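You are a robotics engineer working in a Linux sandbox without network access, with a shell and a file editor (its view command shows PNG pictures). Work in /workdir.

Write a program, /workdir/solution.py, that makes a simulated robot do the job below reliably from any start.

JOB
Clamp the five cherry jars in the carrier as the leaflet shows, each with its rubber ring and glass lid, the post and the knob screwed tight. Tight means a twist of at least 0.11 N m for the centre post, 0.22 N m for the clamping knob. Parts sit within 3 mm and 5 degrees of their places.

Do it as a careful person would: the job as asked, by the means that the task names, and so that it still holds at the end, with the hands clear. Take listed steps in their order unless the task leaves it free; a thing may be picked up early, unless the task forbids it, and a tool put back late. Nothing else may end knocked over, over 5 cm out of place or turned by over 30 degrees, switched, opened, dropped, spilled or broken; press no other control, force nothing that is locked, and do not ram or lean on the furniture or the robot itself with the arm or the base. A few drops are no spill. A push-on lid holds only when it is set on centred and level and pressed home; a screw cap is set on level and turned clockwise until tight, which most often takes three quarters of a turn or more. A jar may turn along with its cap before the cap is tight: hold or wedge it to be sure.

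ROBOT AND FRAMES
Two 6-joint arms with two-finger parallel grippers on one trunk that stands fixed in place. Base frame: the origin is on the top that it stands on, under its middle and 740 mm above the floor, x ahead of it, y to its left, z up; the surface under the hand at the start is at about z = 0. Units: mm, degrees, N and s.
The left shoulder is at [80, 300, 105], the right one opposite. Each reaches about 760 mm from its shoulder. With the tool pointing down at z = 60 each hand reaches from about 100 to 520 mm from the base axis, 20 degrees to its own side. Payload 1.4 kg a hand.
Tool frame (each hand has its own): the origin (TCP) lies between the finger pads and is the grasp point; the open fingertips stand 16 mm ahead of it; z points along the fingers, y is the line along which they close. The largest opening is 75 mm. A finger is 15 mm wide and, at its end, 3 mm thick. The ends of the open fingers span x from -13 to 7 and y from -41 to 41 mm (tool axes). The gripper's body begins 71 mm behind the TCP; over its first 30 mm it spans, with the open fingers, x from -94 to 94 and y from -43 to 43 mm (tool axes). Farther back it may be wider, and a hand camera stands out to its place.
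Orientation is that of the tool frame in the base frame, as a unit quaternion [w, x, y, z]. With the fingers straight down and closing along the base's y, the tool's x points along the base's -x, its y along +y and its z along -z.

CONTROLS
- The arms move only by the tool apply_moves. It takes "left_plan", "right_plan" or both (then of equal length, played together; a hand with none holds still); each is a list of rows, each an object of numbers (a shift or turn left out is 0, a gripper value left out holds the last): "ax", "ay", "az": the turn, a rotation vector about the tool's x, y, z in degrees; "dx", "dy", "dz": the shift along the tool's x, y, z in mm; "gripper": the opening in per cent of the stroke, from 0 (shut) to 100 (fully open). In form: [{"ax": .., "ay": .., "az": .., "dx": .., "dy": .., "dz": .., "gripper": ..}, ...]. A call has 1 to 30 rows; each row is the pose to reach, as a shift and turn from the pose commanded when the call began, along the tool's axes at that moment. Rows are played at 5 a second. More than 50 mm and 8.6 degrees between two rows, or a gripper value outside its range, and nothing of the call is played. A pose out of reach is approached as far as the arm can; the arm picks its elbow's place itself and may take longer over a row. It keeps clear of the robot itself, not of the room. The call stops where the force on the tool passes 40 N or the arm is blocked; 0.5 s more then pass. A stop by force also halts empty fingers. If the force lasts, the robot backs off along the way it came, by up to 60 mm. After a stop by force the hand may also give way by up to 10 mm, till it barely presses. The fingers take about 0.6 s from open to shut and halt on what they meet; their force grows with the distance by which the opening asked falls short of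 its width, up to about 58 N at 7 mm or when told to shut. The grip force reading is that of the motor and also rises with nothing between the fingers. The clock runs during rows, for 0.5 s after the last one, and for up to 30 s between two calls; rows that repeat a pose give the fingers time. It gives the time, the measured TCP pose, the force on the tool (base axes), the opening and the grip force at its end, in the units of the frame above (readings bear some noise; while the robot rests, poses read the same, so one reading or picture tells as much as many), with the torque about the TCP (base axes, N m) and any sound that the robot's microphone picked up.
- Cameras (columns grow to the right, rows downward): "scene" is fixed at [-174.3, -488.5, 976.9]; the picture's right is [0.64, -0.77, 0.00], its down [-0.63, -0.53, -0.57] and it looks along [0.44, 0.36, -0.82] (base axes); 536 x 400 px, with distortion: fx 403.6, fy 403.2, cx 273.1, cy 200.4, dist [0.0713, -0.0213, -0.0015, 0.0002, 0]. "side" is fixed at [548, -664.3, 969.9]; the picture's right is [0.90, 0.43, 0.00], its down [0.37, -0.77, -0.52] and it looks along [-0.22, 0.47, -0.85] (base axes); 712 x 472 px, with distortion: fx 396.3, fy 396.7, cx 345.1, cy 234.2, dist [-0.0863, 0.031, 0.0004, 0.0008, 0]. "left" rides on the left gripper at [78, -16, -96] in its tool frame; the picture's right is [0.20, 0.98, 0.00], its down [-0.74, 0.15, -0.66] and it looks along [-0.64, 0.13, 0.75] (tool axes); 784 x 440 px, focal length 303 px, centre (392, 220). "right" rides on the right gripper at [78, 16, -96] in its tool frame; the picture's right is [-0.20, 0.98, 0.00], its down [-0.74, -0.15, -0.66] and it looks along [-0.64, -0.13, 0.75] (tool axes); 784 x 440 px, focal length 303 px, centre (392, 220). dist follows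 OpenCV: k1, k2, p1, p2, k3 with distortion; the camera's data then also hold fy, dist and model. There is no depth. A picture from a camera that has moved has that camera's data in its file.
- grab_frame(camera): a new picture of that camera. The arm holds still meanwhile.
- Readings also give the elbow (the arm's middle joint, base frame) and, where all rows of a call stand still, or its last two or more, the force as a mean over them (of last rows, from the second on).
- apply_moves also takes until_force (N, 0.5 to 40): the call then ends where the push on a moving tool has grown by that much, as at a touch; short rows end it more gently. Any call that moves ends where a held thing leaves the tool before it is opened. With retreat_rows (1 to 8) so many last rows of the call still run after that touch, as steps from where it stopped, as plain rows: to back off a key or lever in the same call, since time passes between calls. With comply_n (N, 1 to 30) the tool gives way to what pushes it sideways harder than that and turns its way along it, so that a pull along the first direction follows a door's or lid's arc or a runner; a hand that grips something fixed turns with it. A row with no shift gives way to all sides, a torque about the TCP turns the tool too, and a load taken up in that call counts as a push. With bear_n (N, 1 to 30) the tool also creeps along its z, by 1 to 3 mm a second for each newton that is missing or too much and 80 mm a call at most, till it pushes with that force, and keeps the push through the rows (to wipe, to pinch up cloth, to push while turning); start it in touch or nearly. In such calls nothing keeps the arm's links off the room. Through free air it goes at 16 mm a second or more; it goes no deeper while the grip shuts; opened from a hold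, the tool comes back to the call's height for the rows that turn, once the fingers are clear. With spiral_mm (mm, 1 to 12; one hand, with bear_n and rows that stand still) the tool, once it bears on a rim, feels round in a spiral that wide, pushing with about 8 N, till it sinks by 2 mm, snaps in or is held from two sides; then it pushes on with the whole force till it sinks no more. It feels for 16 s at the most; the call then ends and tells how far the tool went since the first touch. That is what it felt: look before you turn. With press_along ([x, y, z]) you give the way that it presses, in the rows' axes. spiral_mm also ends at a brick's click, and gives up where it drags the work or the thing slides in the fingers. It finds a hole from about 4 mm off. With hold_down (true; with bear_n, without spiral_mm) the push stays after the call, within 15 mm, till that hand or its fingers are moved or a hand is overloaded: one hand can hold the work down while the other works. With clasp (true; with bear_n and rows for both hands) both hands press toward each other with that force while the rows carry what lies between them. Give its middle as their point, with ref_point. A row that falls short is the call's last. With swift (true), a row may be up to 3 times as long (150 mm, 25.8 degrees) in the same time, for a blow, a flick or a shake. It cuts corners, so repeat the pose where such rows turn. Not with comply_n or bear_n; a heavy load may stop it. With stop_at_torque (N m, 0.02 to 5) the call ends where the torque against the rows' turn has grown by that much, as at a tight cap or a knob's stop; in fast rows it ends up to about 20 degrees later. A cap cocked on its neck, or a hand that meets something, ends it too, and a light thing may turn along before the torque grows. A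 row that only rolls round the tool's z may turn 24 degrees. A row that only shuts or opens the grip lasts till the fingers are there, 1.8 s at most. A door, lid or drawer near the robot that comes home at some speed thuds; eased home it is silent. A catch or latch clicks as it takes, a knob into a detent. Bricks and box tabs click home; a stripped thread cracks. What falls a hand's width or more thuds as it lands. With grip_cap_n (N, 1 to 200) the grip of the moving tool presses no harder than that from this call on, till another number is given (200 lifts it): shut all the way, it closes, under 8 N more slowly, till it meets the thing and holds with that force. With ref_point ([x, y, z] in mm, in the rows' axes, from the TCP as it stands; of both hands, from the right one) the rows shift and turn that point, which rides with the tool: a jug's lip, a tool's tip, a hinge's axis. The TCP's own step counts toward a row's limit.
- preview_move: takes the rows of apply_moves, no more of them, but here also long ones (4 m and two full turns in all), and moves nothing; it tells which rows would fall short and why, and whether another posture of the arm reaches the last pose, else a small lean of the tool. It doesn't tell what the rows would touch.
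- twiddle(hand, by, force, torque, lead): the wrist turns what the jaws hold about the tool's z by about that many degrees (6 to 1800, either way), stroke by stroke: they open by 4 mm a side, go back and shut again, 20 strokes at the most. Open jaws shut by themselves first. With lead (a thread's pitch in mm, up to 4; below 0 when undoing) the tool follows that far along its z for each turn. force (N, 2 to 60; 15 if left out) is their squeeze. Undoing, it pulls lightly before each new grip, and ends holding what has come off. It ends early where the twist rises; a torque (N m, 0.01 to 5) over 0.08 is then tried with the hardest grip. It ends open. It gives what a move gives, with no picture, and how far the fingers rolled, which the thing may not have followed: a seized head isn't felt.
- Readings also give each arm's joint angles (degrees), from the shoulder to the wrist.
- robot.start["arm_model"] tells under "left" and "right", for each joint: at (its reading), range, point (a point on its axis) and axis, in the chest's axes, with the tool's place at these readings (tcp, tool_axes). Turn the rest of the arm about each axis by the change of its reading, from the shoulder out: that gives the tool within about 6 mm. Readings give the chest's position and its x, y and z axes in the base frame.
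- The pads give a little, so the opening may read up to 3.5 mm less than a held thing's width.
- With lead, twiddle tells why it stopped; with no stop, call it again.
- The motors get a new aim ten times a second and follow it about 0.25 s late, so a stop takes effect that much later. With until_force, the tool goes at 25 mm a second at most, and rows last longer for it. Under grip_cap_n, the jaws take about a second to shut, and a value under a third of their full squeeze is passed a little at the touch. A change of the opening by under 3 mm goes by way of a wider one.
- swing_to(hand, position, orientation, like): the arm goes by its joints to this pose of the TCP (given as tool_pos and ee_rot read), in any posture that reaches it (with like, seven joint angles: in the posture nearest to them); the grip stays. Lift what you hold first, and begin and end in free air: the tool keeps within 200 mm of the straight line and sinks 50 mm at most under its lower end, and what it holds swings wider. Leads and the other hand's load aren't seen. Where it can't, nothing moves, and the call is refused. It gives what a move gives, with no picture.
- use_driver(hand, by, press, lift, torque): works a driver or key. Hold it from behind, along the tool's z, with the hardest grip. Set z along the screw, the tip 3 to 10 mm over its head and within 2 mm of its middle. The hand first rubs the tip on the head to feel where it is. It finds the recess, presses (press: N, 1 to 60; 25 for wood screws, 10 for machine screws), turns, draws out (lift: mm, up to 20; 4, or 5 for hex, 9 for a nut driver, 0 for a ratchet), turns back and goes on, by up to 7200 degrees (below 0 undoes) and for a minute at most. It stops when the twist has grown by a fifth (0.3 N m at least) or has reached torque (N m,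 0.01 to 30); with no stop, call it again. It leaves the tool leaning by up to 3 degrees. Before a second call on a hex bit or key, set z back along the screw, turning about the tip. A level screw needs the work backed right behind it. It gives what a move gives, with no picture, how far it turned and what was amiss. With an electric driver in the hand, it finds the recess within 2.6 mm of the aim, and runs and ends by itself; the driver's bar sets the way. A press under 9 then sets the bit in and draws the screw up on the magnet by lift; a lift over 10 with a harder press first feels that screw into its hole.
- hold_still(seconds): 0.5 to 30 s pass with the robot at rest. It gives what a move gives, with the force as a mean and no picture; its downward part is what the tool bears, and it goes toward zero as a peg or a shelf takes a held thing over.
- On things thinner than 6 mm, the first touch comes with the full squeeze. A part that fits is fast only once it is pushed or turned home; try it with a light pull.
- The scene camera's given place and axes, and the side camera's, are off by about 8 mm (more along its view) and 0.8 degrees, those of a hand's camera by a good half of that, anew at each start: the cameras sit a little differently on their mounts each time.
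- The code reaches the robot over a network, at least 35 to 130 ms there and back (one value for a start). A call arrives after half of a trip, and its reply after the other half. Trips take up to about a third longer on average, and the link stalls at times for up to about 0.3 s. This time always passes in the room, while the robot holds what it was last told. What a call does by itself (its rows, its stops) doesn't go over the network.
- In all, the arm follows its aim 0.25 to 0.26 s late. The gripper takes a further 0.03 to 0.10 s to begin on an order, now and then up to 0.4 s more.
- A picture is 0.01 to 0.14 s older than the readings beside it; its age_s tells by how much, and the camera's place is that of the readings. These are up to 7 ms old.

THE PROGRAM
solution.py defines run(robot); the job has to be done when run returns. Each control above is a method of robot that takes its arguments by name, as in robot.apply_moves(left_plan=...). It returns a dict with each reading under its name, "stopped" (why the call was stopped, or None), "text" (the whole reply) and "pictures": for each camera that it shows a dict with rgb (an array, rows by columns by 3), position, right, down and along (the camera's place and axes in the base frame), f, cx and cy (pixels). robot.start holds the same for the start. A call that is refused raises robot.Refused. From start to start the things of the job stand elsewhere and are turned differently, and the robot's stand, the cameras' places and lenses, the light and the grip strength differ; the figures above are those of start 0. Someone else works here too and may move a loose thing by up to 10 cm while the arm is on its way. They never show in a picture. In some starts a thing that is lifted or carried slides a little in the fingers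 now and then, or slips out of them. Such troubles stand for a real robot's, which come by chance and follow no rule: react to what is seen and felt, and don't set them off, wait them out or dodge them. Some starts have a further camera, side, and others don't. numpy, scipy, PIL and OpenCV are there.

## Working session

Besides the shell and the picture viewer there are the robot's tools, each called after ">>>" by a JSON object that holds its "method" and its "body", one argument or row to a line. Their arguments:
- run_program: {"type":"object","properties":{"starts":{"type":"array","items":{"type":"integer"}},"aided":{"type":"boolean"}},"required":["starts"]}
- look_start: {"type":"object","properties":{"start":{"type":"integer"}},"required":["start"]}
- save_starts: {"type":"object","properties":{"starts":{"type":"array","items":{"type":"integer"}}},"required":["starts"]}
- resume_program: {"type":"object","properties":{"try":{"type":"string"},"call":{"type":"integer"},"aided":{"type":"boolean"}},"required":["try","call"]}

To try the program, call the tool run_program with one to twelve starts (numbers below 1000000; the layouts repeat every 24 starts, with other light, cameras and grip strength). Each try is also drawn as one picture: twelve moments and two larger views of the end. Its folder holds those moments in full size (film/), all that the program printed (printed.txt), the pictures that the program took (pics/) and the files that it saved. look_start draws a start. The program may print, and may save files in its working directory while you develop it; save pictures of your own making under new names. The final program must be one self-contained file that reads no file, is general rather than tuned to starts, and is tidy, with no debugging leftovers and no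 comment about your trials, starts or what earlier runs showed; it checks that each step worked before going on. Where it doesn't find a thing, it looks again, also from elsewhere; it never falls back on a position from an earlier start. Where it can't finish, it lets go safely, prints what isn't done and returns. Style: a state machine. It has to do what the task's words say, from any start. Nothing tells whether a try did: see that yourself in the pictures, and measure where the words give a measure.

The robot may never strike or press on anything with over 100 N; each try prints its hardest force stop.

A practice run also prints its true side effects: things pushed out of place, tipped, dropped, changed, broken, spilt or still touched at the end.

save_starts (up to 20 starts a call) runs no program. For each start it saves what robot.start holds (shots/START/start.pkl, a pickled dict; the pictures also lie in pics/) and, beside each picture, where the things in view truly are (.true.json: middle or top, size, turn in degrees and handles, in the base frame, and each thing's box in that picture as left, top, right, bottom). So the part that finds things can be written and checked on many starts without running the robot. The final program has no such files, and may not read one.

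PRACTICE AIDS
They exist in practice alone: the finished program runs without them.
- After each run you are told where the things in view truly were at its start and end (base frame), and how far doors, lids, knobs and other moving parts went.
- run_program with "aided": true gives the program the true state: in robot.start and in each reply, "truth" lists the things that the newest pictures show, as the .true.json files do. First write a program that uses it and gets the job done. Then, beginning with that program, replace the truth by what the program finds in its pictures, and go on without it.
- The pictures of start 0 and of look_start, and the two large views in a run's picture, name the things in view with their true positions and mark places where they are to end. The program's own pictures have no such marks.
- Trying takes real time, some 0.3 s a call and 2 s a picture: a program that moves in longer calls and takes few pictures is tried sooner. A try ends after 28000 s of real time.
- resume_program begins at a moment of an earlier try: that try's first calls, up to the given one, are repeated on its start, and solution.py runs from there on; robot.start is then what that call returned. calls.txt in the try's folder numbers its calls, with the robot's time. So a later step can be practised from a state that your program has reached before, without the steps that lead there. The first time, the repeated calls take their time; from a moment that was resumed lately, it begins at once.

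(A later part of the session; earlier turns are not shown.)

View /workdir/tmp/sheet0.png

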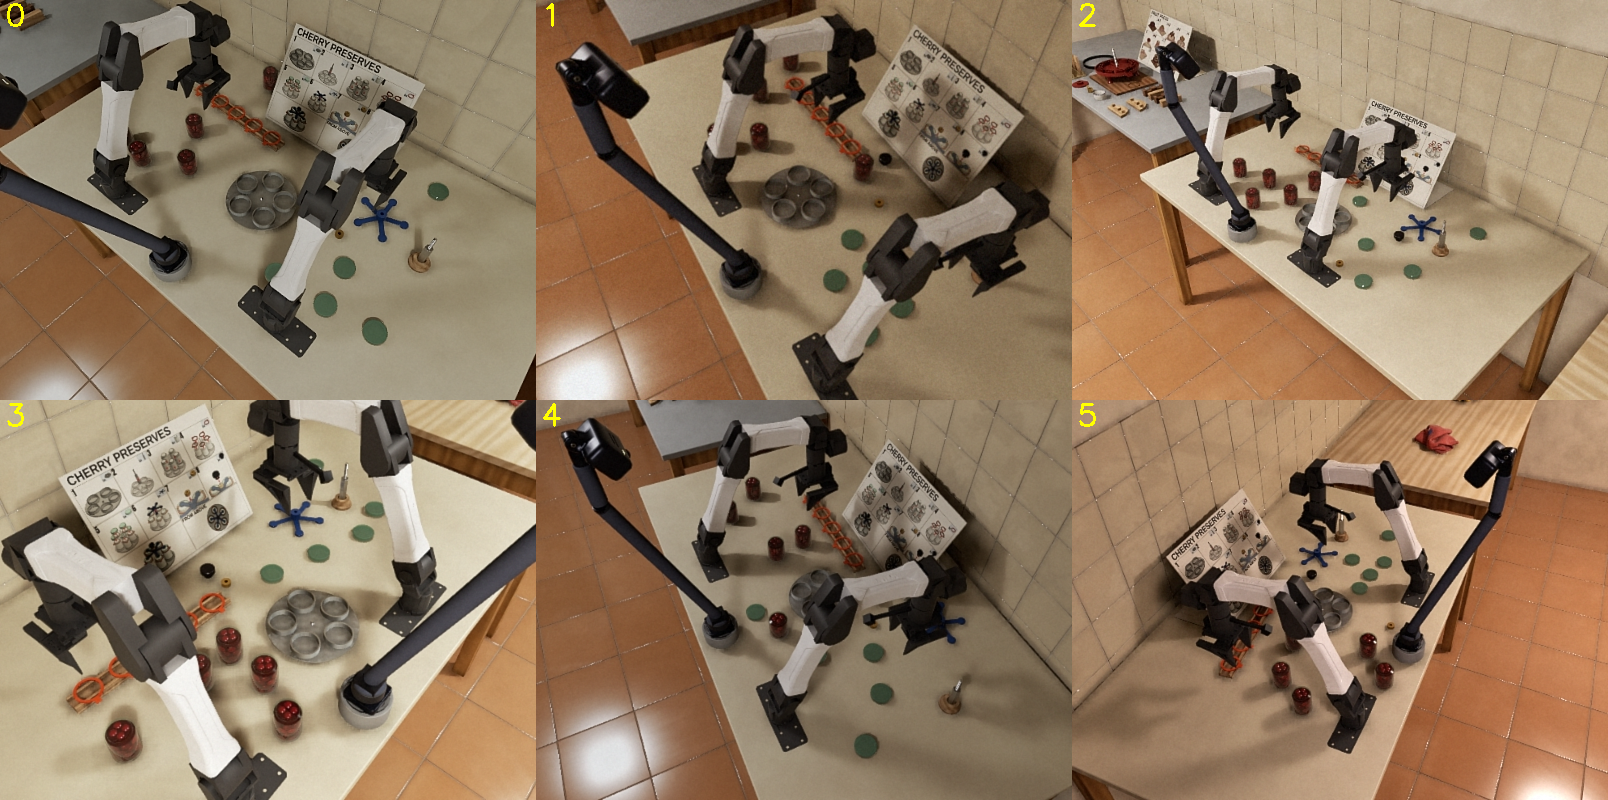

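View /workdir/tmp/sheet1.png

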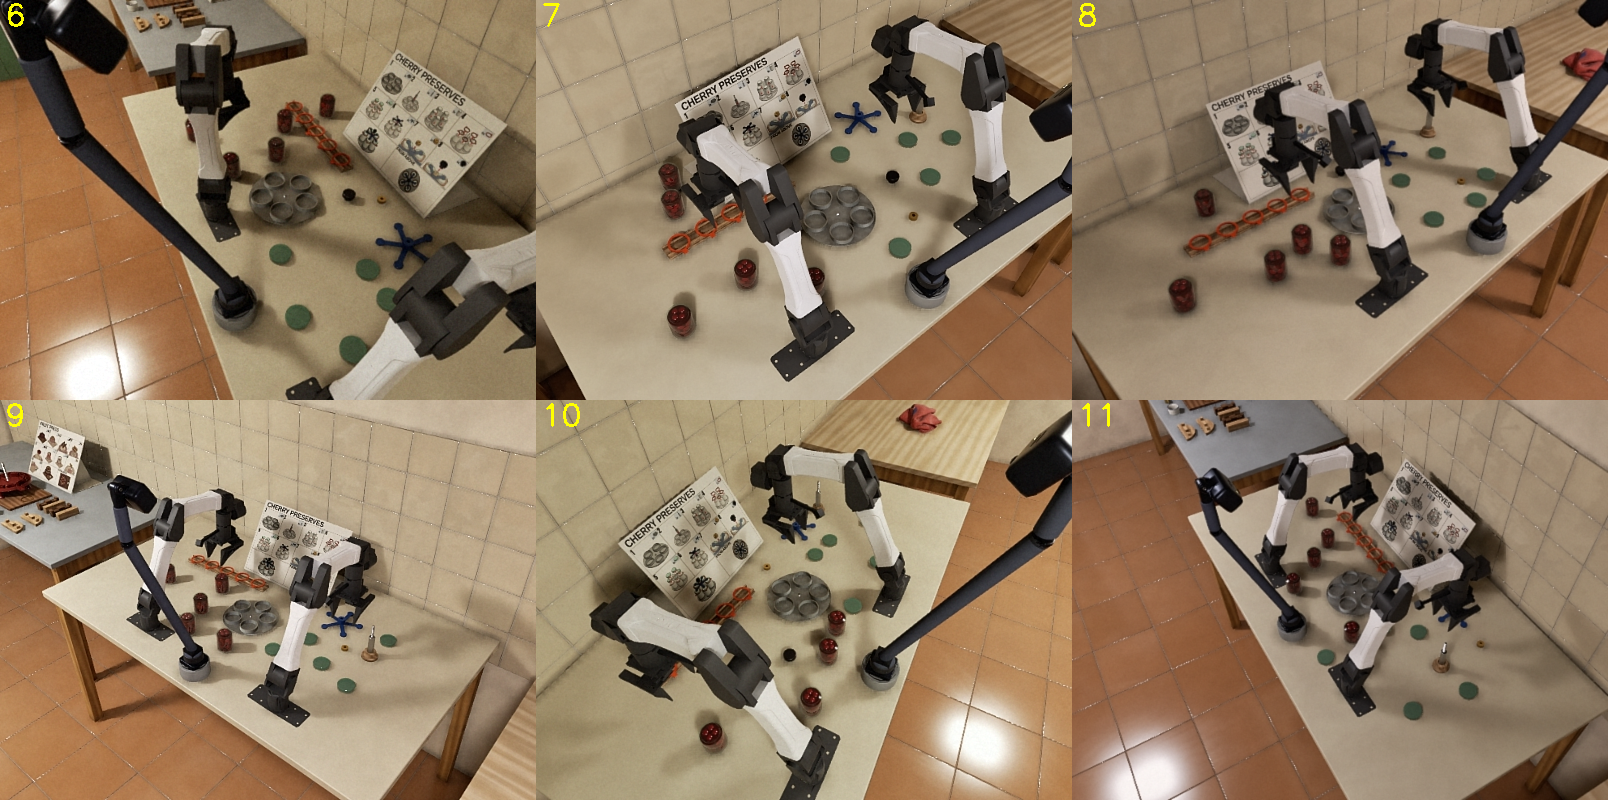

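View /workdir/tmp/sheet2.png

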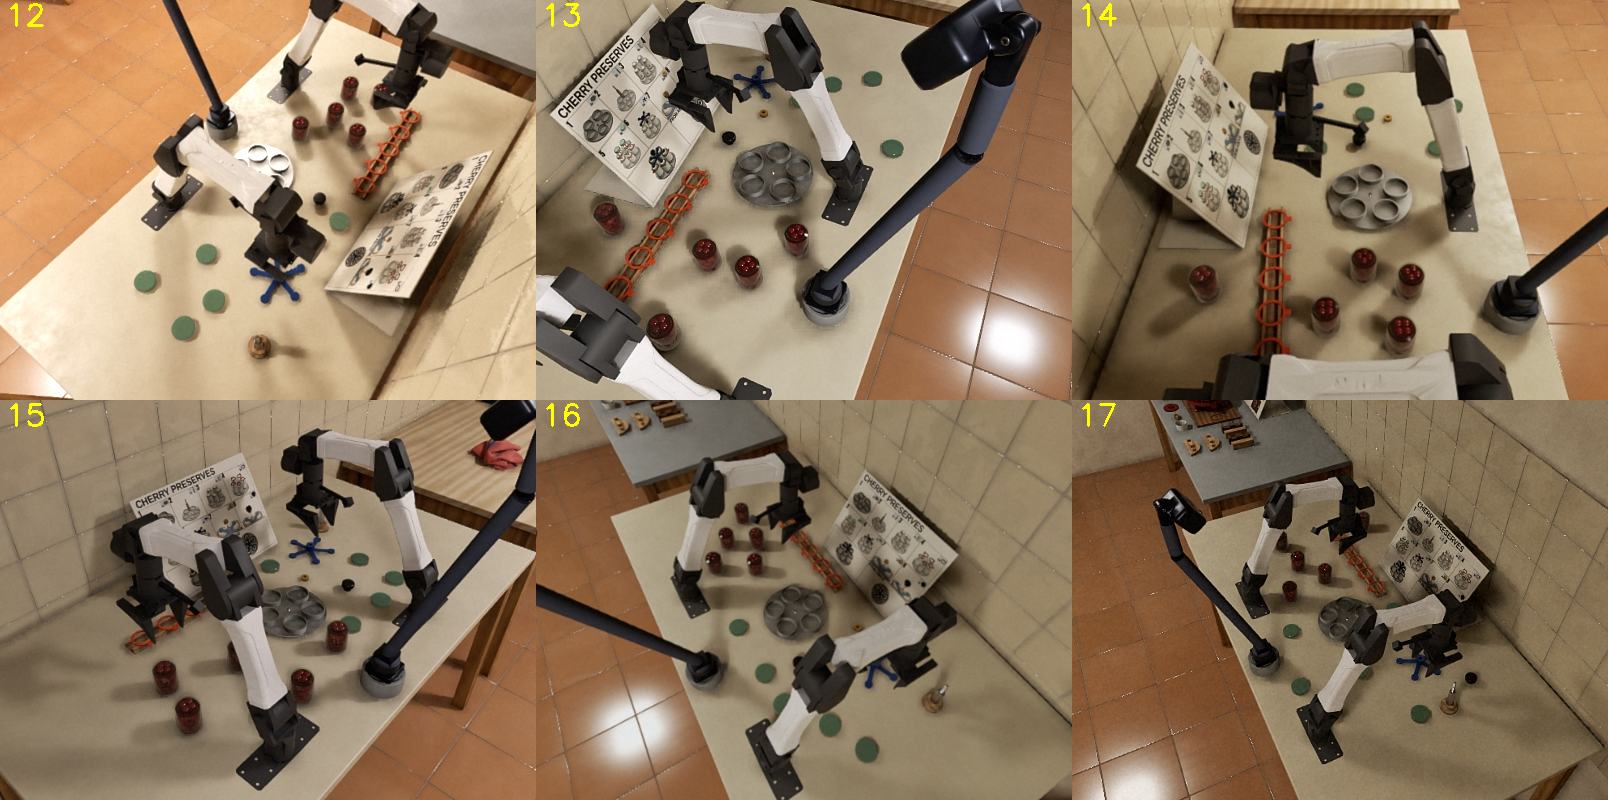

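View /workdir/tmp/sheet3.png

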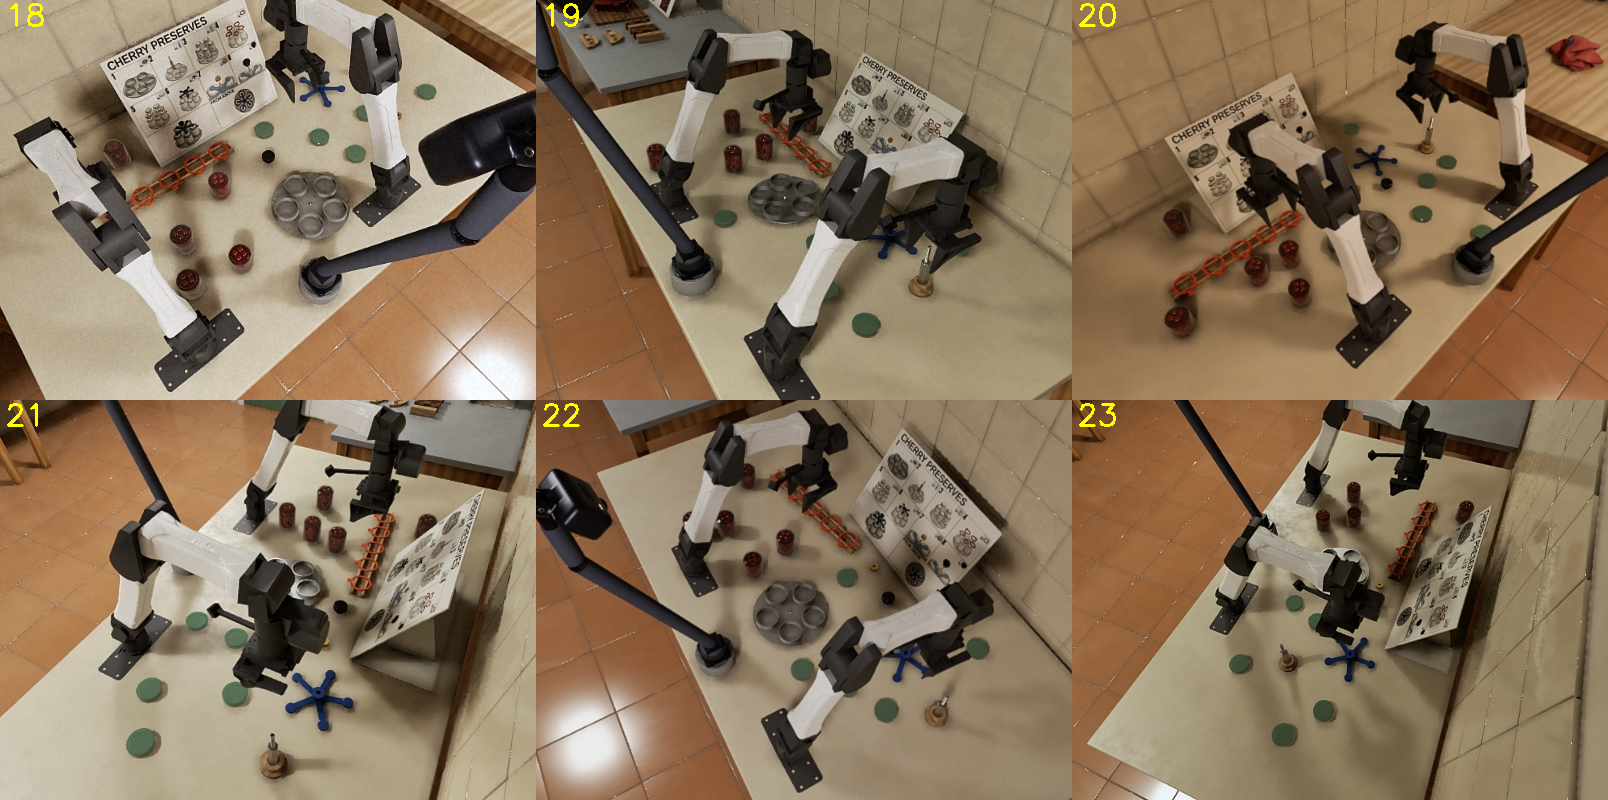

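```bash
cd /workdir && mkdir -p dev && cat > dev/base0.py <<'E'
import numpy as np, cv2, pickle, time
from scipy.spatial.transform import Rotation as Rot
def qR(q): return Rot.from_quat([q[1],q[2],q[3],q[0]]).as_matrix()
def Rq(R):
    q=Rot.from_matrix(R).as_quat(); return [float(q[3]),float(q[0]),float(q[1]),float(q[2])]
DOWN=np.diag([-1.,1,-1])
def Rz(a): return Rot.from_euler('z',a,degrees=True).as_matrix()
def Ry(a): return Rot.from_euler('y',a,degrees=True).as_matrix()
def Rx(a): return Rot.from_euler('x',a,degrees=True).as_matrix()
class Bot:
    def __init__(s,robot):
        s.r=robot; s.st=robot.start; s.log=[]; s.n=0
    def pose(s,h): return np.array(s.st[h+'_tool_pos'],float), qR(s.st[h+'_ee_rot'])
    def rows(s,h,p,R,grip=None,step=35,astep=7,hold=0):
        p0,R0=s.pose(h)
        d=R0.T@(np.array(p)-p0); rv=Rot.from_matrix(R0.T@R).as_rotvec(degrees=True)
        n=int(max(1,np.ceil(np.linalg.norm(d)/step),np.ceil(np.linalg.norm(rv)/astep)))
        out=[]
        for i in list(range(1,n+1))+[n]*hold:
            f=i/n
            r=dict(dx=d[0]*f,dy=d[1]*f,dz=d[2]*f,ax=rv[0]*f,ay=rv[1]*f,az=rv[2]*f)
            r={k:float(v) for k,v in r.items()}
            if grip is not None: r['gripper']=grip
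            out.append(r)
        return out
    def go(s,h,p,R,grip=None,step=35,astep=7,hold=0,**kw):
        rows=s.rows(h,p,R,grip,step,astep,hold)
        s.do(h,rows,**kw)
        p1,R1=s.pose(h)
        print('go',h,np.round(p,1),'->',p1,'ang err',np.round(Rot.from_matrix(R1@R.T).as_rotvec(degrees=True),1),'stop',s.st['stopped'],'t',s.st['time'])
    def do(s,h,rows,**kw):
        s.st=s.r.apply_moves(**{h+'_plan':rows},**kw)
        return s.st
    def snap(s,cam,name=None):
        r=s.r.grab_frame(camera=cam)
        s.log.append((name,cam,r,{k:v for k,v in s.st.items() if k!='pictures'}))
        return r
    def save(s):
        pickle.dump(s.log,open('log.pkl','wb'))
E
cat dev/base0.py > solution.py; cat >> solution.py <<'E'
def run(robot):
    b=Bot(robot)
    print([a for a in dir(robot) if not a.startswith('_')])
    print(robot.start.get('truth'))
    b.go('right',[400,-297,230],DOWN)
    print(b.st['text']); print(list(b.st.keys())); print(list(b.st['pictures'].keys()))
    r=b.snap('right'); print(r['text']); print(list(r.keys()))
    for y in (-150,-60,30):
        b.go('right',[480,y,230],Ry(-30)@DOWN,grip=100)
        b.snap('right')
    for y in (30,-60,-150):
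        b.go('right',[470,y,150],Ry(-35)@DOWN,grip=0)
        b.snap('right')
    b.snap('scene')
    b.save()
E
```

```text
(no output)
```

>>> {"method": "run_program", "body": {
  "starts": [0],
  "aided": true
}}

```text
start 0: the program ran to its end; ended at 9 s after 15 calls; force stops 0; side effects: none; picture: runs/003_start0/film.png
truly, at the start (base frame, mm): jar carrier middle [302.0, -48.0, 11.0], turned -80.0 degrees; cherry jar middle [366.0, 282.0, 38.0], turned 0.0 degrees; rubber ring middle [513.0, 394.0, 18.0], turned 176.0 degrees; glass lid middle [184.0, -499.0, 7.0], turned 73.0 degrees; cherry jar middle [248.0, 194.0, 38.0], turned 130.0 degrees; rubber ring middle [507.0, 314.0, 18.0], turned 176.0 degrees; glass lid middle [162.0, -372.0, 7.0], turned -24.0 degrees; cherry jar middle [692.0, 243.0, 38.0], turned -174.0 degrees; rubber ring middle [501.0, 234.0, 18.0], turned 176.0 degrees; glass lid middle [648.0, -426.0, 7.0], turned 36.0 degrees; cherry jar middle [180.0, 327.0, 38.0], turned -131.0 degrees; rubber ring middle [496.0, 154.0, 18.0], turned 176.0 degrees; glass lid middle [150.0, -226.0, 7.0], turned 71.0 degrees; cherry jar middle [196.0, 428.0, 38.0], turned 43.0 degrees; rubber ring middle [490.0, 75.0, 18.0], turned 176.0 degrees; glass lid middle [275.0, -353.0, 7.0], turned -73.0 degrees
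truly, at the end (base frame, mm): jar carrier middle [302.0, -48.0, 11.0], turned -80.0 degrees; cherry jar middle [366.0, 282.0, 38.0], turned 0.0 degrees; rubber ring middle [513.0, 394.0, 18.0], turned 176.0 degrees; glass lid middle [184.0, -499.0, 7.0], turned 73.0 degrees; cherry jar middle [248.0, 194.0, 38.0], turned 130.0 degrees; rubber ring middle [507.0, 314.0, 18.0], turned 176.0 degrees; glass lid middle [162.0, -372.0, 7.0], turned -24.0 degrees; cherry jar middle [692.0, 243.0, 38.0], turned -174.0 degrees; rubber ring middle [501.0, 234.0, 18.0], turned 176.0 degrees; glass lid middle [648.0, -426.0, 7.0], turned 36.0 degrees; cherry jar middle [180.0, 327.0, 38.0], turned -131.0 degrees; rubber ring middle [496.0, 154.0, 18.0], turned 176.0 degrees; glass lid middle [150.0, -226.0, 7.0], turned 71.0 degrees; cherry jar middle [196.0, 428.0, 38.0], turned 43.0 degrees; rubber ring middle [490.0, 75.0, 18.0], turned 176.0 degrees; glass lid middle [275.0, -353.0, 7.0], turned -73.0 degrees
ot_top_z': [0.0, 13.0]}, {'name': 'cherry jar', 'centre': [196.0, 428.0, 38.0], 'size': [56.0, 56.0, 75.0], 'yaw': 43.0, 'tilt': 0, 'foot_top_z': [0.0, 75.0]}, {'name': 'rubber ring', 'centre': [490.0, 75.0, 18.0], 'size': [66.0, 57.0, 3.0], 'yaw': 176.0, 'tilt': 0, 'foot_top_z': [16.0, 19.0]}, {'name': 'glass lid', 'centre': [275.0, -353.0, 7.0], 'size': [57.0, 57.0, 13.0], 'yaw': -73.0, 'tilt': 0, 'foot_top_z': [0.0, 13.0]}]
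go right [ 400 -297  230] -> [ 408.9 -296.7  154.1] ang err [ 0.3 -2.9 -0.2] stop None t 0.8
time: 0.8
left_tool_pos: [400.2, 297.3, 114.9]
left_ee_rot: [0.004, -0.002, 1.0, -0.003]
left_force: [-0.8, -0.3, 0.1]
left_ft_torque: [-0.02, 0.02, 0.02]
left_finger_gap: 74.9
left_gripper_force: 0.1
left_joint angles: [0.3, 24.6, 0.0, 76.8, 78.1, 89.7, 0.5]
left_elbow: [190.1, 299.0, 345.0]
right_tool_pos: [408.9, -296.7, 154.1]
right_ee_rot: [0.025, 0.002, 1.0, 0.003]
right_force: [-3.2, -0.4, -1.9]
right_ft_torque: [-0.04, -0.22, -0.01]
right_finger_gap: 74.9
right_gripper_force: 0.1
right_joint angles: [0.3, 25.6, 0.0, 66.0, 85.5, 89.7, 0.5]
right_elbow: [194.0, -299.1, 343.0]
right hand out of reach, approached as far as the arm can: row 1 (row 1: joint 4 at its end (1 is at the shoulder); short by 8.0 mm and 0.0 degrees)
right joints allow a turn about the tool's z of: [120.0, -120.0]
chest position: [-0.0, 0.1, 104.8]
chest axes: [[1.0, 0.0, 0.0], [0.0, 1.0, 0.0], [0.0, 0.0, 1.0]]
['stopped', 'text', 'time', 'left_tool_pos', 'left_ee_rot', 'left_force', 'left_ft_torque', 'left_finger_gap', 'left_gripper_force', 'left_joint angles', 'left_elbow', 'right_tool_pos', 'right_ee_rot', 'right_force', 'right_ft_torque', 'right_finger_gap', 'right_gripper_force', 'right_joint angles', 'right_elbow', 'right hand out of reach, approached as far as the arm can', "right joints allow a turn about the tool's z of", 'chest position', 'chest axes', 'truth', 'pictures']
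[]
taken
['stopped', 'text', 'taken', 'truth', 'pictures']
go right [ 480 -150  230] -> [ 473.8 -150.5  227.5] ang err [-0.1  2.5  0.2] stop None t 2.8
go right [480 -60 230] -> [500.6 -87.5 238.4] ang err [ 3.5 -5.4  0.2] stop None t 3.9
go right [480  30 230] -> [491.4 -80.7 232.6] ang err [ 2.9 -4.   0.3] stop None t 4.8
go right [470  30 150] -> [447.2  12.6 143.1] ang err [-2.4  4.7 -0. ] stop None t 6.2
go right [470 -60 150] -> [467.9 -60.3 144.6] ang err [-0.9  0.3 -0.4] stop None t 7.4
go right [ 470 -150  150] -> [ 470.1 -149.6  149.8] ang err [-0.2 -0.  -0.1] stop None t 8.6
```

```bash
cd /workdir && ls -R runs/003_start0 | head -50; cat runs/003_start0/calls.txt | cut -c1-200; head -c 600 runs/003_start0/printed.txt
```

```text
runs/003_start0:
calls.txt
film
film.png
log.pkl
pics
printed.txt
solution.py

runs/003_start0/film:
00_0s.png
01_0s.png
02_6s.png
03_6s.png
04_6s.png
05_6s.png
06_9s.png
07_9s.png
08_9s.png
09_9s.png
10_9s.png
11_9s.png

runs/003_start0/pics:
000_left.json
000_left.png
000_right.json
000_right.png
000_scene.json
000_scene.png
000_side.json
000_side.png
002_right.json
002_right.png
004_right.json
004_right.png
006_right.json
006_right.png
008_right.json
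008_right.png
011_right.json
011_right.png
013_right.json
013_right.png
015_right.json
015_right.png
016_scene.json
016_scene.png
1 0.8 s apply_moves
2 0.8 s grab_frame
3 2.8 s apply_moves
4 2.9 s grab_frame
5 3.9 s apply_moves
6 4.0 s grab_frame
7 4.8 s apply_moves
8 4.8 s grab_frame
9 6.2 s apply_moves
10 6.2 s grab_frame
11 7.4 s apply_moves
12 7.4 s grab_frame
13 8.6 s apply_moves
14 8.7 s grab_frame
15 8.7 s grab_frame
['Refused', 'start']
[{'name': 'jar carrier', 'centre': [302.0, -48.0, 11.0], 'size': [208.0, 208.0, 22.0], 'yaw': -80.0, 'tilt': 0, 'foot_top_z': [0.0, 22.0]}, {'name': 'cherry jar', 'centre': [366.0, 282.0, 38.0], 'size': [56.0, 56.0, 75.0], 'yaw': 0.0, 'tilt': 0, 'foot_top_z': [0.0, 75.0]}, {'name': 'rubber ring', 'centre': [513.0, 394.0, 18.0], 'size': [66.0, 57.0, 3.0], 'yaw': 176.0, 'tilt': 0, 'foot_top_z': [16.0, 19.0]}, {'name': 'glass lid', 'centre': [184.0, -499.0, 7.0], 'size': [57.0, 57.0, 13.0], 'yaw': 73.0, 'tilt': 0, 'foot_top_z': [0.0, 13.0]}, {'name': 'cherry jar', 'centre': [
```

```bash
cd /workdir && python3 -c "
import cv2,numpy as np
ims=[cv2.rotate(cv2.imread(f'runs/003_start0/pics/{n:03d}_right.png'),cv2.ROTATE_180) for n in (4,6,8,11,13,15)]
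cv2.imwrite('tmp/a.png',np.vstack([np.hstack(ims[i:i+2]) for i in (0,2,4)]))
"
```

```text
(no output)
```

View /workdir/tmp/a.png

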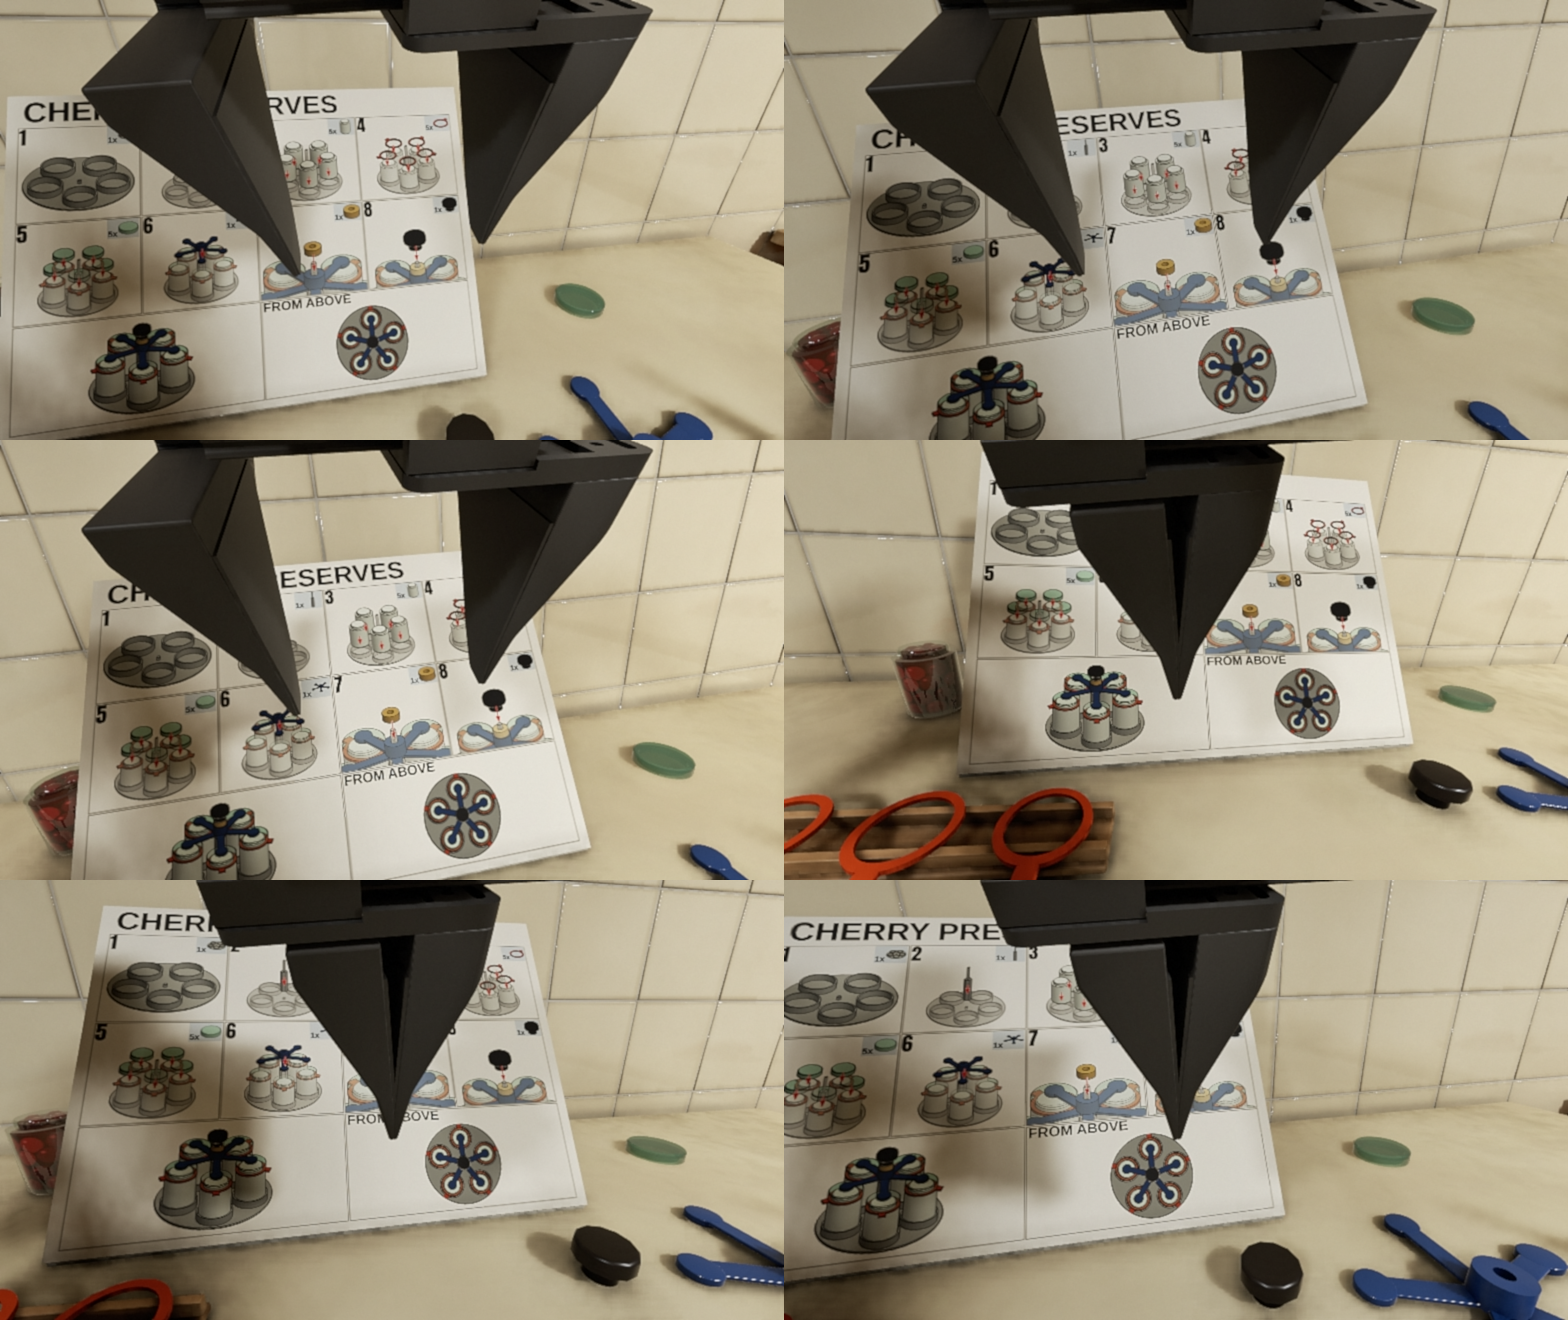

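View /workdir/runs/003_start0/film.png

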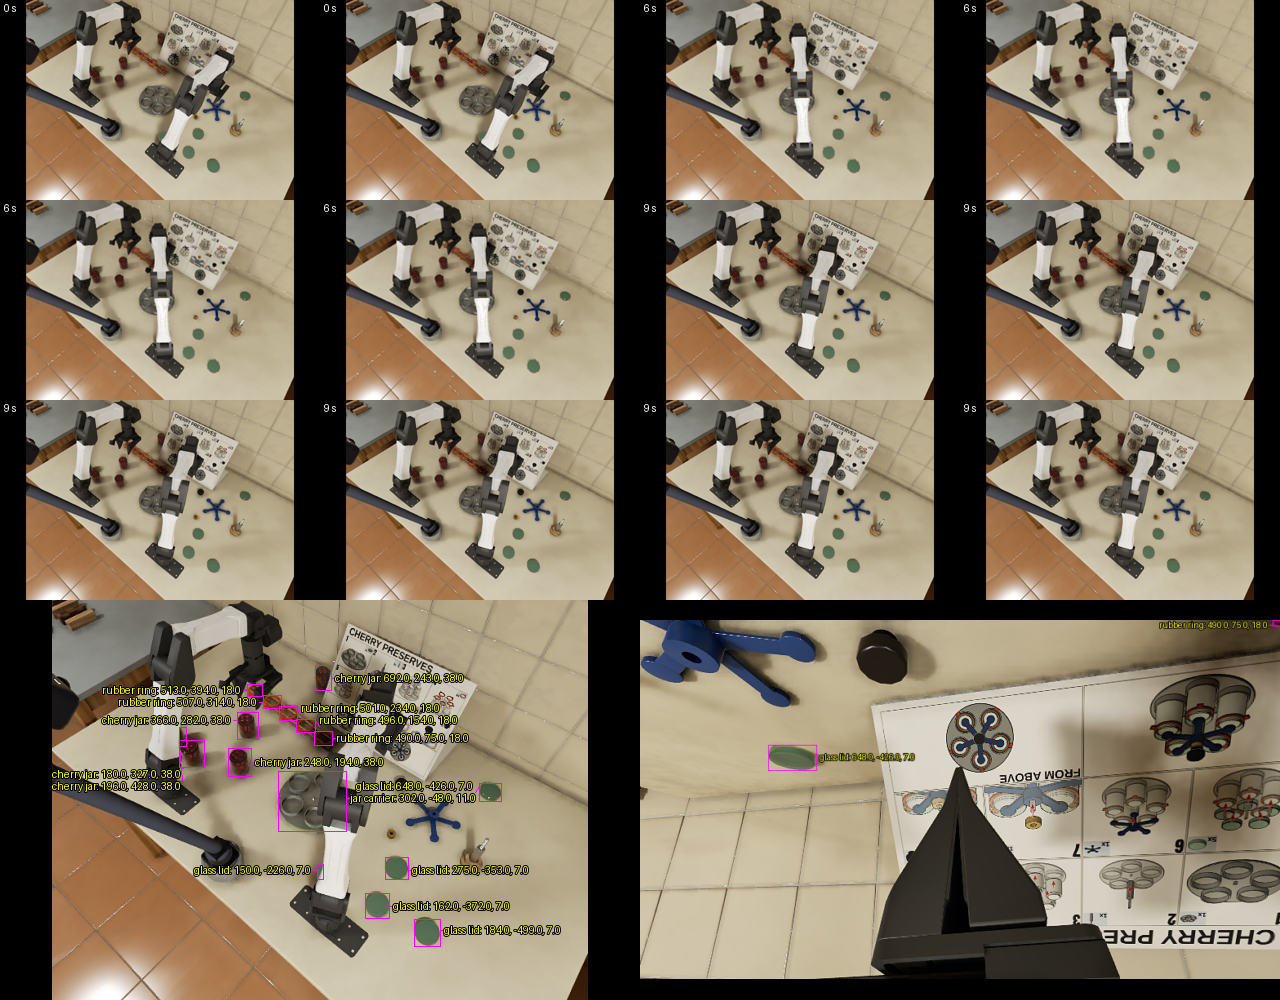

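```bash
cd /workdir && python3 -c "
import pickle, numpy as np
L=pickle.load(open('runs/003_start0/log.pkl','rb'))
seen={}
for name,cam,r,st in L:
    print(cam,[ (t['name']) for t in r['truth'] if t['name'] not in('cherry jar','rubber ring','glass lid')], st['right_joint angles'])
    for t in r['truth']: seen[t['name']]=t
for k,v in seen.items(): print(v)
import json,glob
for f in glob.glob('shots/*/pics/*.true.json'):
    for t in json.load(open(f))['things']:
        if t['name'] not in('cherry jar','rubber ring','glass lid','jar carrier'): print(f,t)
"
```

```text
right ['jar carrier'] [0.3, 25.6, 0.0, 66.0, 85.5, 89.7, 0.5]
right ['jar carrier'] [21.7, 31.2, 0.0, 41.2, 81.7, 99.8, 19.2]
right ['jar carrier'] [28.0, 39.9, 0.0, 26.4, 80.3, 103.0, 24.9]
right ['jar carrier'] [29.3, 39.5, 0.0, 28.0, 80.9, 103.5, 25.9]
right ['jar carrier'] [43.1, 43.5, 0.0, 41.7, 73.3, 111.8, 38.3]
right ['jar carrier'] [34.8, 26.8, 0.0, 70.1, 54.0, 109.9, 29.7]
right ['jar carrier'] [23.3, 15.4, 0.0, 85.1, 46.8, 103.4, 19.5]
scene ['jar carrier'] [23.3, 15.4, 0.0, 85.1, 46.8, 103.4, 19.5]
{'name': 'jar carrier', 'centre': [302.0, -48.0, 11.0], 'size': [208.0, 208.0, 22.0], 'yaw': -80.0, 'tilt': 0, 'foot_top_z': [0.0, 22.0]}
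{'name': 'cherry jar', 'centre': [196.0, 428.0, 38.0], 'size': [56.0, 56.0, 75.0], 'yaw': 43.0, 'tilt': 0, 'foot_top_z': [0.0, 75.0]}
{'name': 'rubber ring', 'centre': [490.0, 75.0, 18.0], 'size': [66.0, 57.0, 3.0], 'yaw': 176.0, 'tilt': 0, 'foot_top_z': [16.0, 19.0]}
{'name': 'glass lid', 'centre': [275.0, -353.0, 7.0], 'size': [57.0, 57.0, 13.0], 'yaw': -73.0, 'tilt': 0, 'foot_top_z': [0.0, 13.0]}
shots/11/pics/000_side.true.json {'name': 'clamping star', 'centre': [538.0, -221.0, 12.0], 'size': [150.0, 143.0, 24.0], 'yaw': -120.0, 'tilt': 0, 'foot_top_z': [0.0, 24.0], 'box': [455, 213, 509, 246]}
shots/11/pics/000_scene.true.json {'name': 'clamping star', 'centre': [538.0, -221.0, 12.0], 'size': [150.0, 143.0, 24.0], 'yaw': -120.0, 'tilt': 0, 'foot_top_z': [0.0, 24.0], 'box': [366, 205, 396, 228]}
shots/11/pics/000_right.true.json {'name': 'clamping star', 'centre': [538.0, -221.0, 12.0], 'size': [150.0, 143.0, 24.0], 'yaw': -120.0, 'tilt': 0, 'foot_top_z': [0.0, 24.0], 'box': [422, 147, 590, 268]}
shots/11/pics/000_left.true.json {'name': 'clamping star', 'centre': [538.0, -221.0, 12.0], 'size': [150.0, 143.0, 24.0], 'yaw': -120.0, 'tilt': 0, 'foot_top_z': [0.0, 24.0]}
```

```bash
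cd /workdir && cat > tmp/kin0.py <<'E'
import pickle, numpy as np
from scipy.spatial.transform import Rotation as Rot
np.set_printoptions(precision=2,suppress=True,linewidth=150)
for s in (0,1,6,9):
  d=pickle.load(open(f'shots/{s}/start.pkl','rb'))
  for h in ('left','right'):
    m=d['arm_model'][h]
    idx=[0,1,3,4,5,6]
    P=np.array(m['point'])[idx]; A=np.array(m['axis'])[idx]; at=np.array(m['at'])[idx]
    ref=np.array([0,0,90,90,90,0.])
    T=np.eye(4); outP=[];outA=[]
    for i in range(6):
        outP.append(T[:3,:3]@P[i]+T[:3,3]); outA.append(T[:3,:3]@A[i])
        R=Rot.from_rotvec(A[i]/np.linalg.norm(A[i])*(ref[i]-at[i]),degrees=True).as_matrix()
        M=np.eye(4);M[:3,:3]=R;M[:3,3]=P[i]-R@P[i]; T=T@M
    print(s,h,d['chest position'],np.array(outP).ravel(),np.round(np.array(outA).ravel(),3), T[:3,:3]@m['tcp']+T[:3,3], np.round(T[:3,:3]@np.array(m['tool_axes']).T,4).ravel())
E
python3 tmp/kin0.py
```

```text
0 left [-0.0, 0.1, 104.8] [ 60.   300.   -40.9   80.   299.99   0.    79.93 299.97 264.06 325.01 299.97 324.04 364.52 299.95 250.02 324.94 299.95 214.74] [ 0.  0. -1.  0.  1.  0.  0.  1.  0.  0.  1.  0.  1. -0.  0.  0. -0.  1.] [280.99 299.95  83.68] [-1.  0. -0.  0.  1.  0. -0. -0. -1.]
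0 right [-0.0, 0.1, 104.8] [  60.   -300.    -40.9    80.   -299.97    0.     79.99 -299.97  264.06  324.97 -299.99  323.97  364.49 -300.04  249.96  325.01 -299.97  214.67] [ 0.  0.  1.  0.  1.  0.  0.  1. -0.  0.  1. -0. -1.  0.  0. -0. -0. -1.] [ 280.98 -300.03   83.71] [-1.  0. -0.  0.  1. -0.  0. -0. -1.]
1 left [0.0, 0.1, 104.9] [ 60.   300.   -40.9   80.   299.98   0.    79.98 299.94 264.01 324.95 299.99 324.07 364.5  300.05 250.   325.02 300.05 214.77] [ 0.  0. -1. -0.  1.  0. -0.  1.  0. -0.  1.  0.  1.  0.  0. -0.  0.  1.] [280.95 299.96  83.72] [-1. -0.  0. -0.  1. -0. -0. -0. -1.]
1 right [0.0, 0.1, 104.9] [  60.   -300.    -40.9    80.   -299.98    0.     79.96 -300.02  264.03  325.05 -300.03  323.98  364.55 -299.99  250.02  325.01 -300.02  214.68] [ 0.  0.  1.  0.  1.  0.  0.  1. -0.  0.  1. -0. -1.  0.  0.  0. -0. -1.] [ 280.99 -300.04   83.75] [-1.  0.  0. -0.  1. -0. -0. -0. -1.]
6 left [0.0, -0.1, 105.0] [ 60.   300.   -40.9   79.96 299.97   0.    80.03 299.98 264.06 325.   300.02 324.   364.52 300.06 250.01 324.99 299.97 214.8 ] [ 0.  0. -1. -0.  1.  0. -0.  1. -0. -0.  1.  0.  1.  0.  0. -0. -0.  1.] [280.94 300.01  83.71] [-1.  0.  0. -0.  1.  0.  0.  0. -1.]
6 right [0.0, -0.1, 105.0] [  60.   -300.    -40.9    80.   -299.98    0.     79.94 -300.01  264.06  324.94 -299.97  324.01  364.47 -299.93  250.01  324.99 -299.93  214.71] [ 0.  0.  1. -0.  1.  0. -0.  1. -0. -0.  1.  0. -1. -0. -0.  0.  0. -1.] [ 281.03 -300.     83.73] [-1. -0.  0. -0.  1.  0. -0. -0. -1.]
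9 left [0.0, 0.2, 105.0] [ 60.   300.   -40.9   80.   299.99   0.    79.96 299.99 264.04 324.96 299.93 324.02 364.53 300.01 249.99 325.01 299.99 214.72] [ 0.  0. -1. -0.  1.  0. -0.  1. -0. -0.  1. -0.  1.  0. -0.  0. -0.  1.] [280.94 299.96  83.68] [-1. -0. -0. -0.  1.  0.  0.  0. -1.]
9 right [0.0, 0.2, 105.0] [  60.   -300.    -40.9    80.   -299.97    0.     79.95 -299.94  263.99  325.03 -299.97  324.03  364.53 -300.01  250.02  324.94 -300.02  214.73] [ 0.  0.  1. -0.  1.  0. -0.  1.  0. -0.  1.  0. -1. -0.  0.  0. -0. -1.] [ 281.03 -300.     83.76] [-1. -0.  0. -0.  1. -0. -0. -0. -1.]
```

```bash
cd /workdir && cat > dev/kin.py <<'E'
import numpy as np
from scipy.spatial.transform import Rotation as Rot
def rot(axis,a):
    c,s=np.cos(np.radians(a)),np.sin(np.radians(a))
    i,j=((1,2),(2,0),(0,1))[axis]
    R=np.eye(3); R[i,i]=R[j,j]=c; R[i,j]=-s; R[j,i]=s
    return R
def Rx(a): return rot(0,a)
def Ry(a): return rot(1,a)
def Rz(a): return rot(2,a)
DOWN=np.diag([-1.,1,-1])
SIDE={'left':1,'right':-1}
def qR(q): return Rot.from_quat([q[1],q[2],q[3],q[0]]).as_matrix()
def Rq(R):
    q=Rot.from_matrix(R).as_quat(); return [float(q[3]),float(q[0]),float(q[1]),float(q[2])]
def joints_of(h,a):
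    m=-SIDE[h]
    return np.array([m*a[0],a[1],a[3],a[4],m*(a[5]-90),m*a[6]],float)
def reading_of(h,q):
    m=-SIDE[h]
    return [float(v) for v in (m*q[0],q[1],0,q[2],q[3],90+m*q[4],m*q[5])]
def chain(h,q):
    R=Rz(q[0]); p=np.array([60.,300*SIDE[h],105]); P=[p]; A=[R[:,2]]
    p=p+R@[20,0,0]; P.append(p); A.append(R[:,1]); R=R@Ry(q[1])
    p=p+R@[0,0,264]; P.append(p); A.append(R[:,1]); R=R@Ry(q[2]-90)
    p=p+R@[245,0,60]; P.append(p); A.append(R[:,1]); R=R@Ry(q[3]-90)
    p=p+R@[0,0,-74]; P.append(p); A.append(-R[:,0]); R=R@Rx(-q[4])
    P.append(p); A.append(-R[:,2]); R=R@Rz(-q[5])@DOWN
    return np.array(P),np.array(A),p+R@[44,0,166.3],R
def fk(h,q): return chain(h,q)[2:]
LO=np.array([-148,-88,2,-88,-88,-118.]); HI=np.array([148,118,175,88,88,118.])
def ik(h,p,R):
    w=np.asarray(p,float)-R@[44,0,166.3]-[60,300*SIDE[h],105]
    q1=np.degrees(np.arctan2(w[1],w[0]))
    M=Rz(-q1)@R@DOWN
    q5=np.degrees(np.arcsin(np.clip(M[1,2],-1,1)))
    s=np.degrees(np.arctan2(M[0,2],M[2,2]))
    q6=-np.degrees(np.arctan2(M[1,0],M[1,1]))
    u=np.array([np.hypot(w[0],w[1])-20,w[2]])+74*np.array([np.sin(np.radians(s)),np.cos(np.radians(s))])
    l1,l2=264.,np.hypot(245,60); d=np.linalg.norm(u)
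    c=(d*d-l1*l1-l2*l2)/(2*l1*l2)
    if abs(c)>1: return None
    e=np.arccos(c)
    q2=np.degrees(np.arctan2(u[0],u[1])-np.arctan2(l2*np.sin(e),l1+l2*np.cos(e)))
    q3=np.degrees(e+np.arctan2(60,245))
    return np.array([q1,q2,q3,s+180-q2-q3,q5,q6])
def margin(q):
    return -99 if q is None else float(min((q-LO).min(),(HI-q).min()))
E
cat > tmp/t.py <<'E'
import sys; sys.path.insert(0,'dev')
from kin import *
import pickle,cv2
np.set_printoptions(precision=2,suppress=True,linewidth=150)
L=pickle.load(open('runs/003_start0/log.pkl','rb'))
for name,cam,r,st in L[:7]:
    q=joints_of('right',st['right_joint angles']); p,R=fk('right',q)
    print(p-st['right_tool_pos'],Rot.from_matrix(R.T@qR(st['right_ee_rot'])).as_rotvec(degrees=True), ik('right',p,R)-q)
    c=r['pictures']['right']; Rc=np.array([c['right'],c['down'],c['along']]).T
    print('   cam',R.T@(c['position']-p),(R.T@Rc).T.ravel().round(4))
d=pickle.load(open('shots/6/start.pkl','rb'))
q=joints_of('left',d['left_joint angles']); print(fk('left',q)[0],d['left_tool_pos'],q)
d=pickle.load(open('shots/0/start.pkl','rb'))
def ray(c,uv):
    K=np.array([[c['f'],0,c['cx']],[0,c.get('fy',c['f']),c['cy']],[0,0,1]])
    n=cv2.undistortPoints(np.array([[uv]],float),K,c.get('dist',np.zeros(5)))[0,0]
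    v=n[0]*c['right']+n[1]*c['down']+c['along']; return c['position'],v/np.linalg.norm(v)
def tri(*rs):
    A=sum(np.eye(3)-np.outer(v,v) for o,v in rs); b=sum((np.eye(3)-np.outer(v,v))@o for o,v in rs); return np.linalg.solve(A,b)
P=d['pictures']
print(tri(ray(P['scene'],(297,23)),ray(P['side'],(546,133))),tri(ray(P['scene'],(425,86)),ray(P['side'],(512,293))))
for c,uv in (('scene',(265,122)),('side',(419,305)),('scene',(420,263)),('scene',(381,218)),('scene',(339,234))):
    o,v=ray(P[c],uv); print(o-v*o[2]/v[2])
print(tri(ray(P['scene'],(435,238)),ray(P['side'],(322,352))))
E
python3 tmp/t.py
```

```text
[-0.05 -0.22 -0.09] [-0.02  0.03  0.04] [-0.  0. -0. -0. -0. -0.]
   cam [ 78.99  16.18 -97.22] [-0.2   0.98  0.   -0.74 -0.15 -0.66 -0.64 -0.13  0.75]
[-0.02  0.04  0.24] [0.   0.03 0.  ] [ 0. -0.  0. -0.  0.  0.]
   cam [ 78.79  15.97 -96.95] [-0.2   0.98  0.   -0.74 -0.15 -0.66 -0.64 -0.13  0.76]
[-0.22 -0.27  0.04] [-0.02 -0.01 -0.09] [ 0.  0. -0.  0.  0.  0.]
   cam [ 79.54  16.03 -96.1 ] [-0.2   0.98  0.   -0.74 -0.15 -0.65 -0.64 -0.13  0.76]
[ 0.06 -0.26 -0.02] [ 0.02 -0.    0.04] [ 0. -0.  0. -0. -0. -0.]
   cam [ 78.57  16.13 -97.16] [-0.2   0.98  0.   -0.74 -0.15 -0.66 -0.64 -0.13  0.75]
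[-0.04 -0.21 -0.9 ] [-0.18 -0.12 -0.05] [ 0. -0.  0. -0.  0. -0.]
   cam [ 78.98  16.14 -96.94] [-0.2   0.98  0.   -0.74 -0.15 -0.66 -0.64 -0.13  0.76]
[ 0.06 -0.13 -0.19] [-0.04  0.04  0.02] [ 0. -0.  0.  0.  0. -0.]
   cam [ 78.54  15.93 -97.64] [-0.2   0.98  0.   -0.74 -0.15 -0.66 -0.64 -0.13  0.75]
[ 0.16 -0.12  0.39] [-0.07  0.03 -0.13] [ 0. -0. -0.  0.  0.  0.]
   cam [ 78.4   15.96 -97.23] [-0.2   0.98  0.   -0.74 -0.15 -0.66 -0.64 -0.13  0.75]
[158.42 540.18 132.24] [158.2, 539.9, 131.8] [ 59.    1.2 101.8  76.6  -0.6  58.7]
[682.   138.83 319.16] [ 711.49 -259.33  278.81]
[572.56 168.17   0.  ]
[ 559.96 -243.32    0.  ]
[ 435.54 -483.77    0.  ]
[ 491.6  -333.01   -0.  ]
[ 372.33 -271.56    0.  ]
[ 414.9  -486.3   155.69]
```

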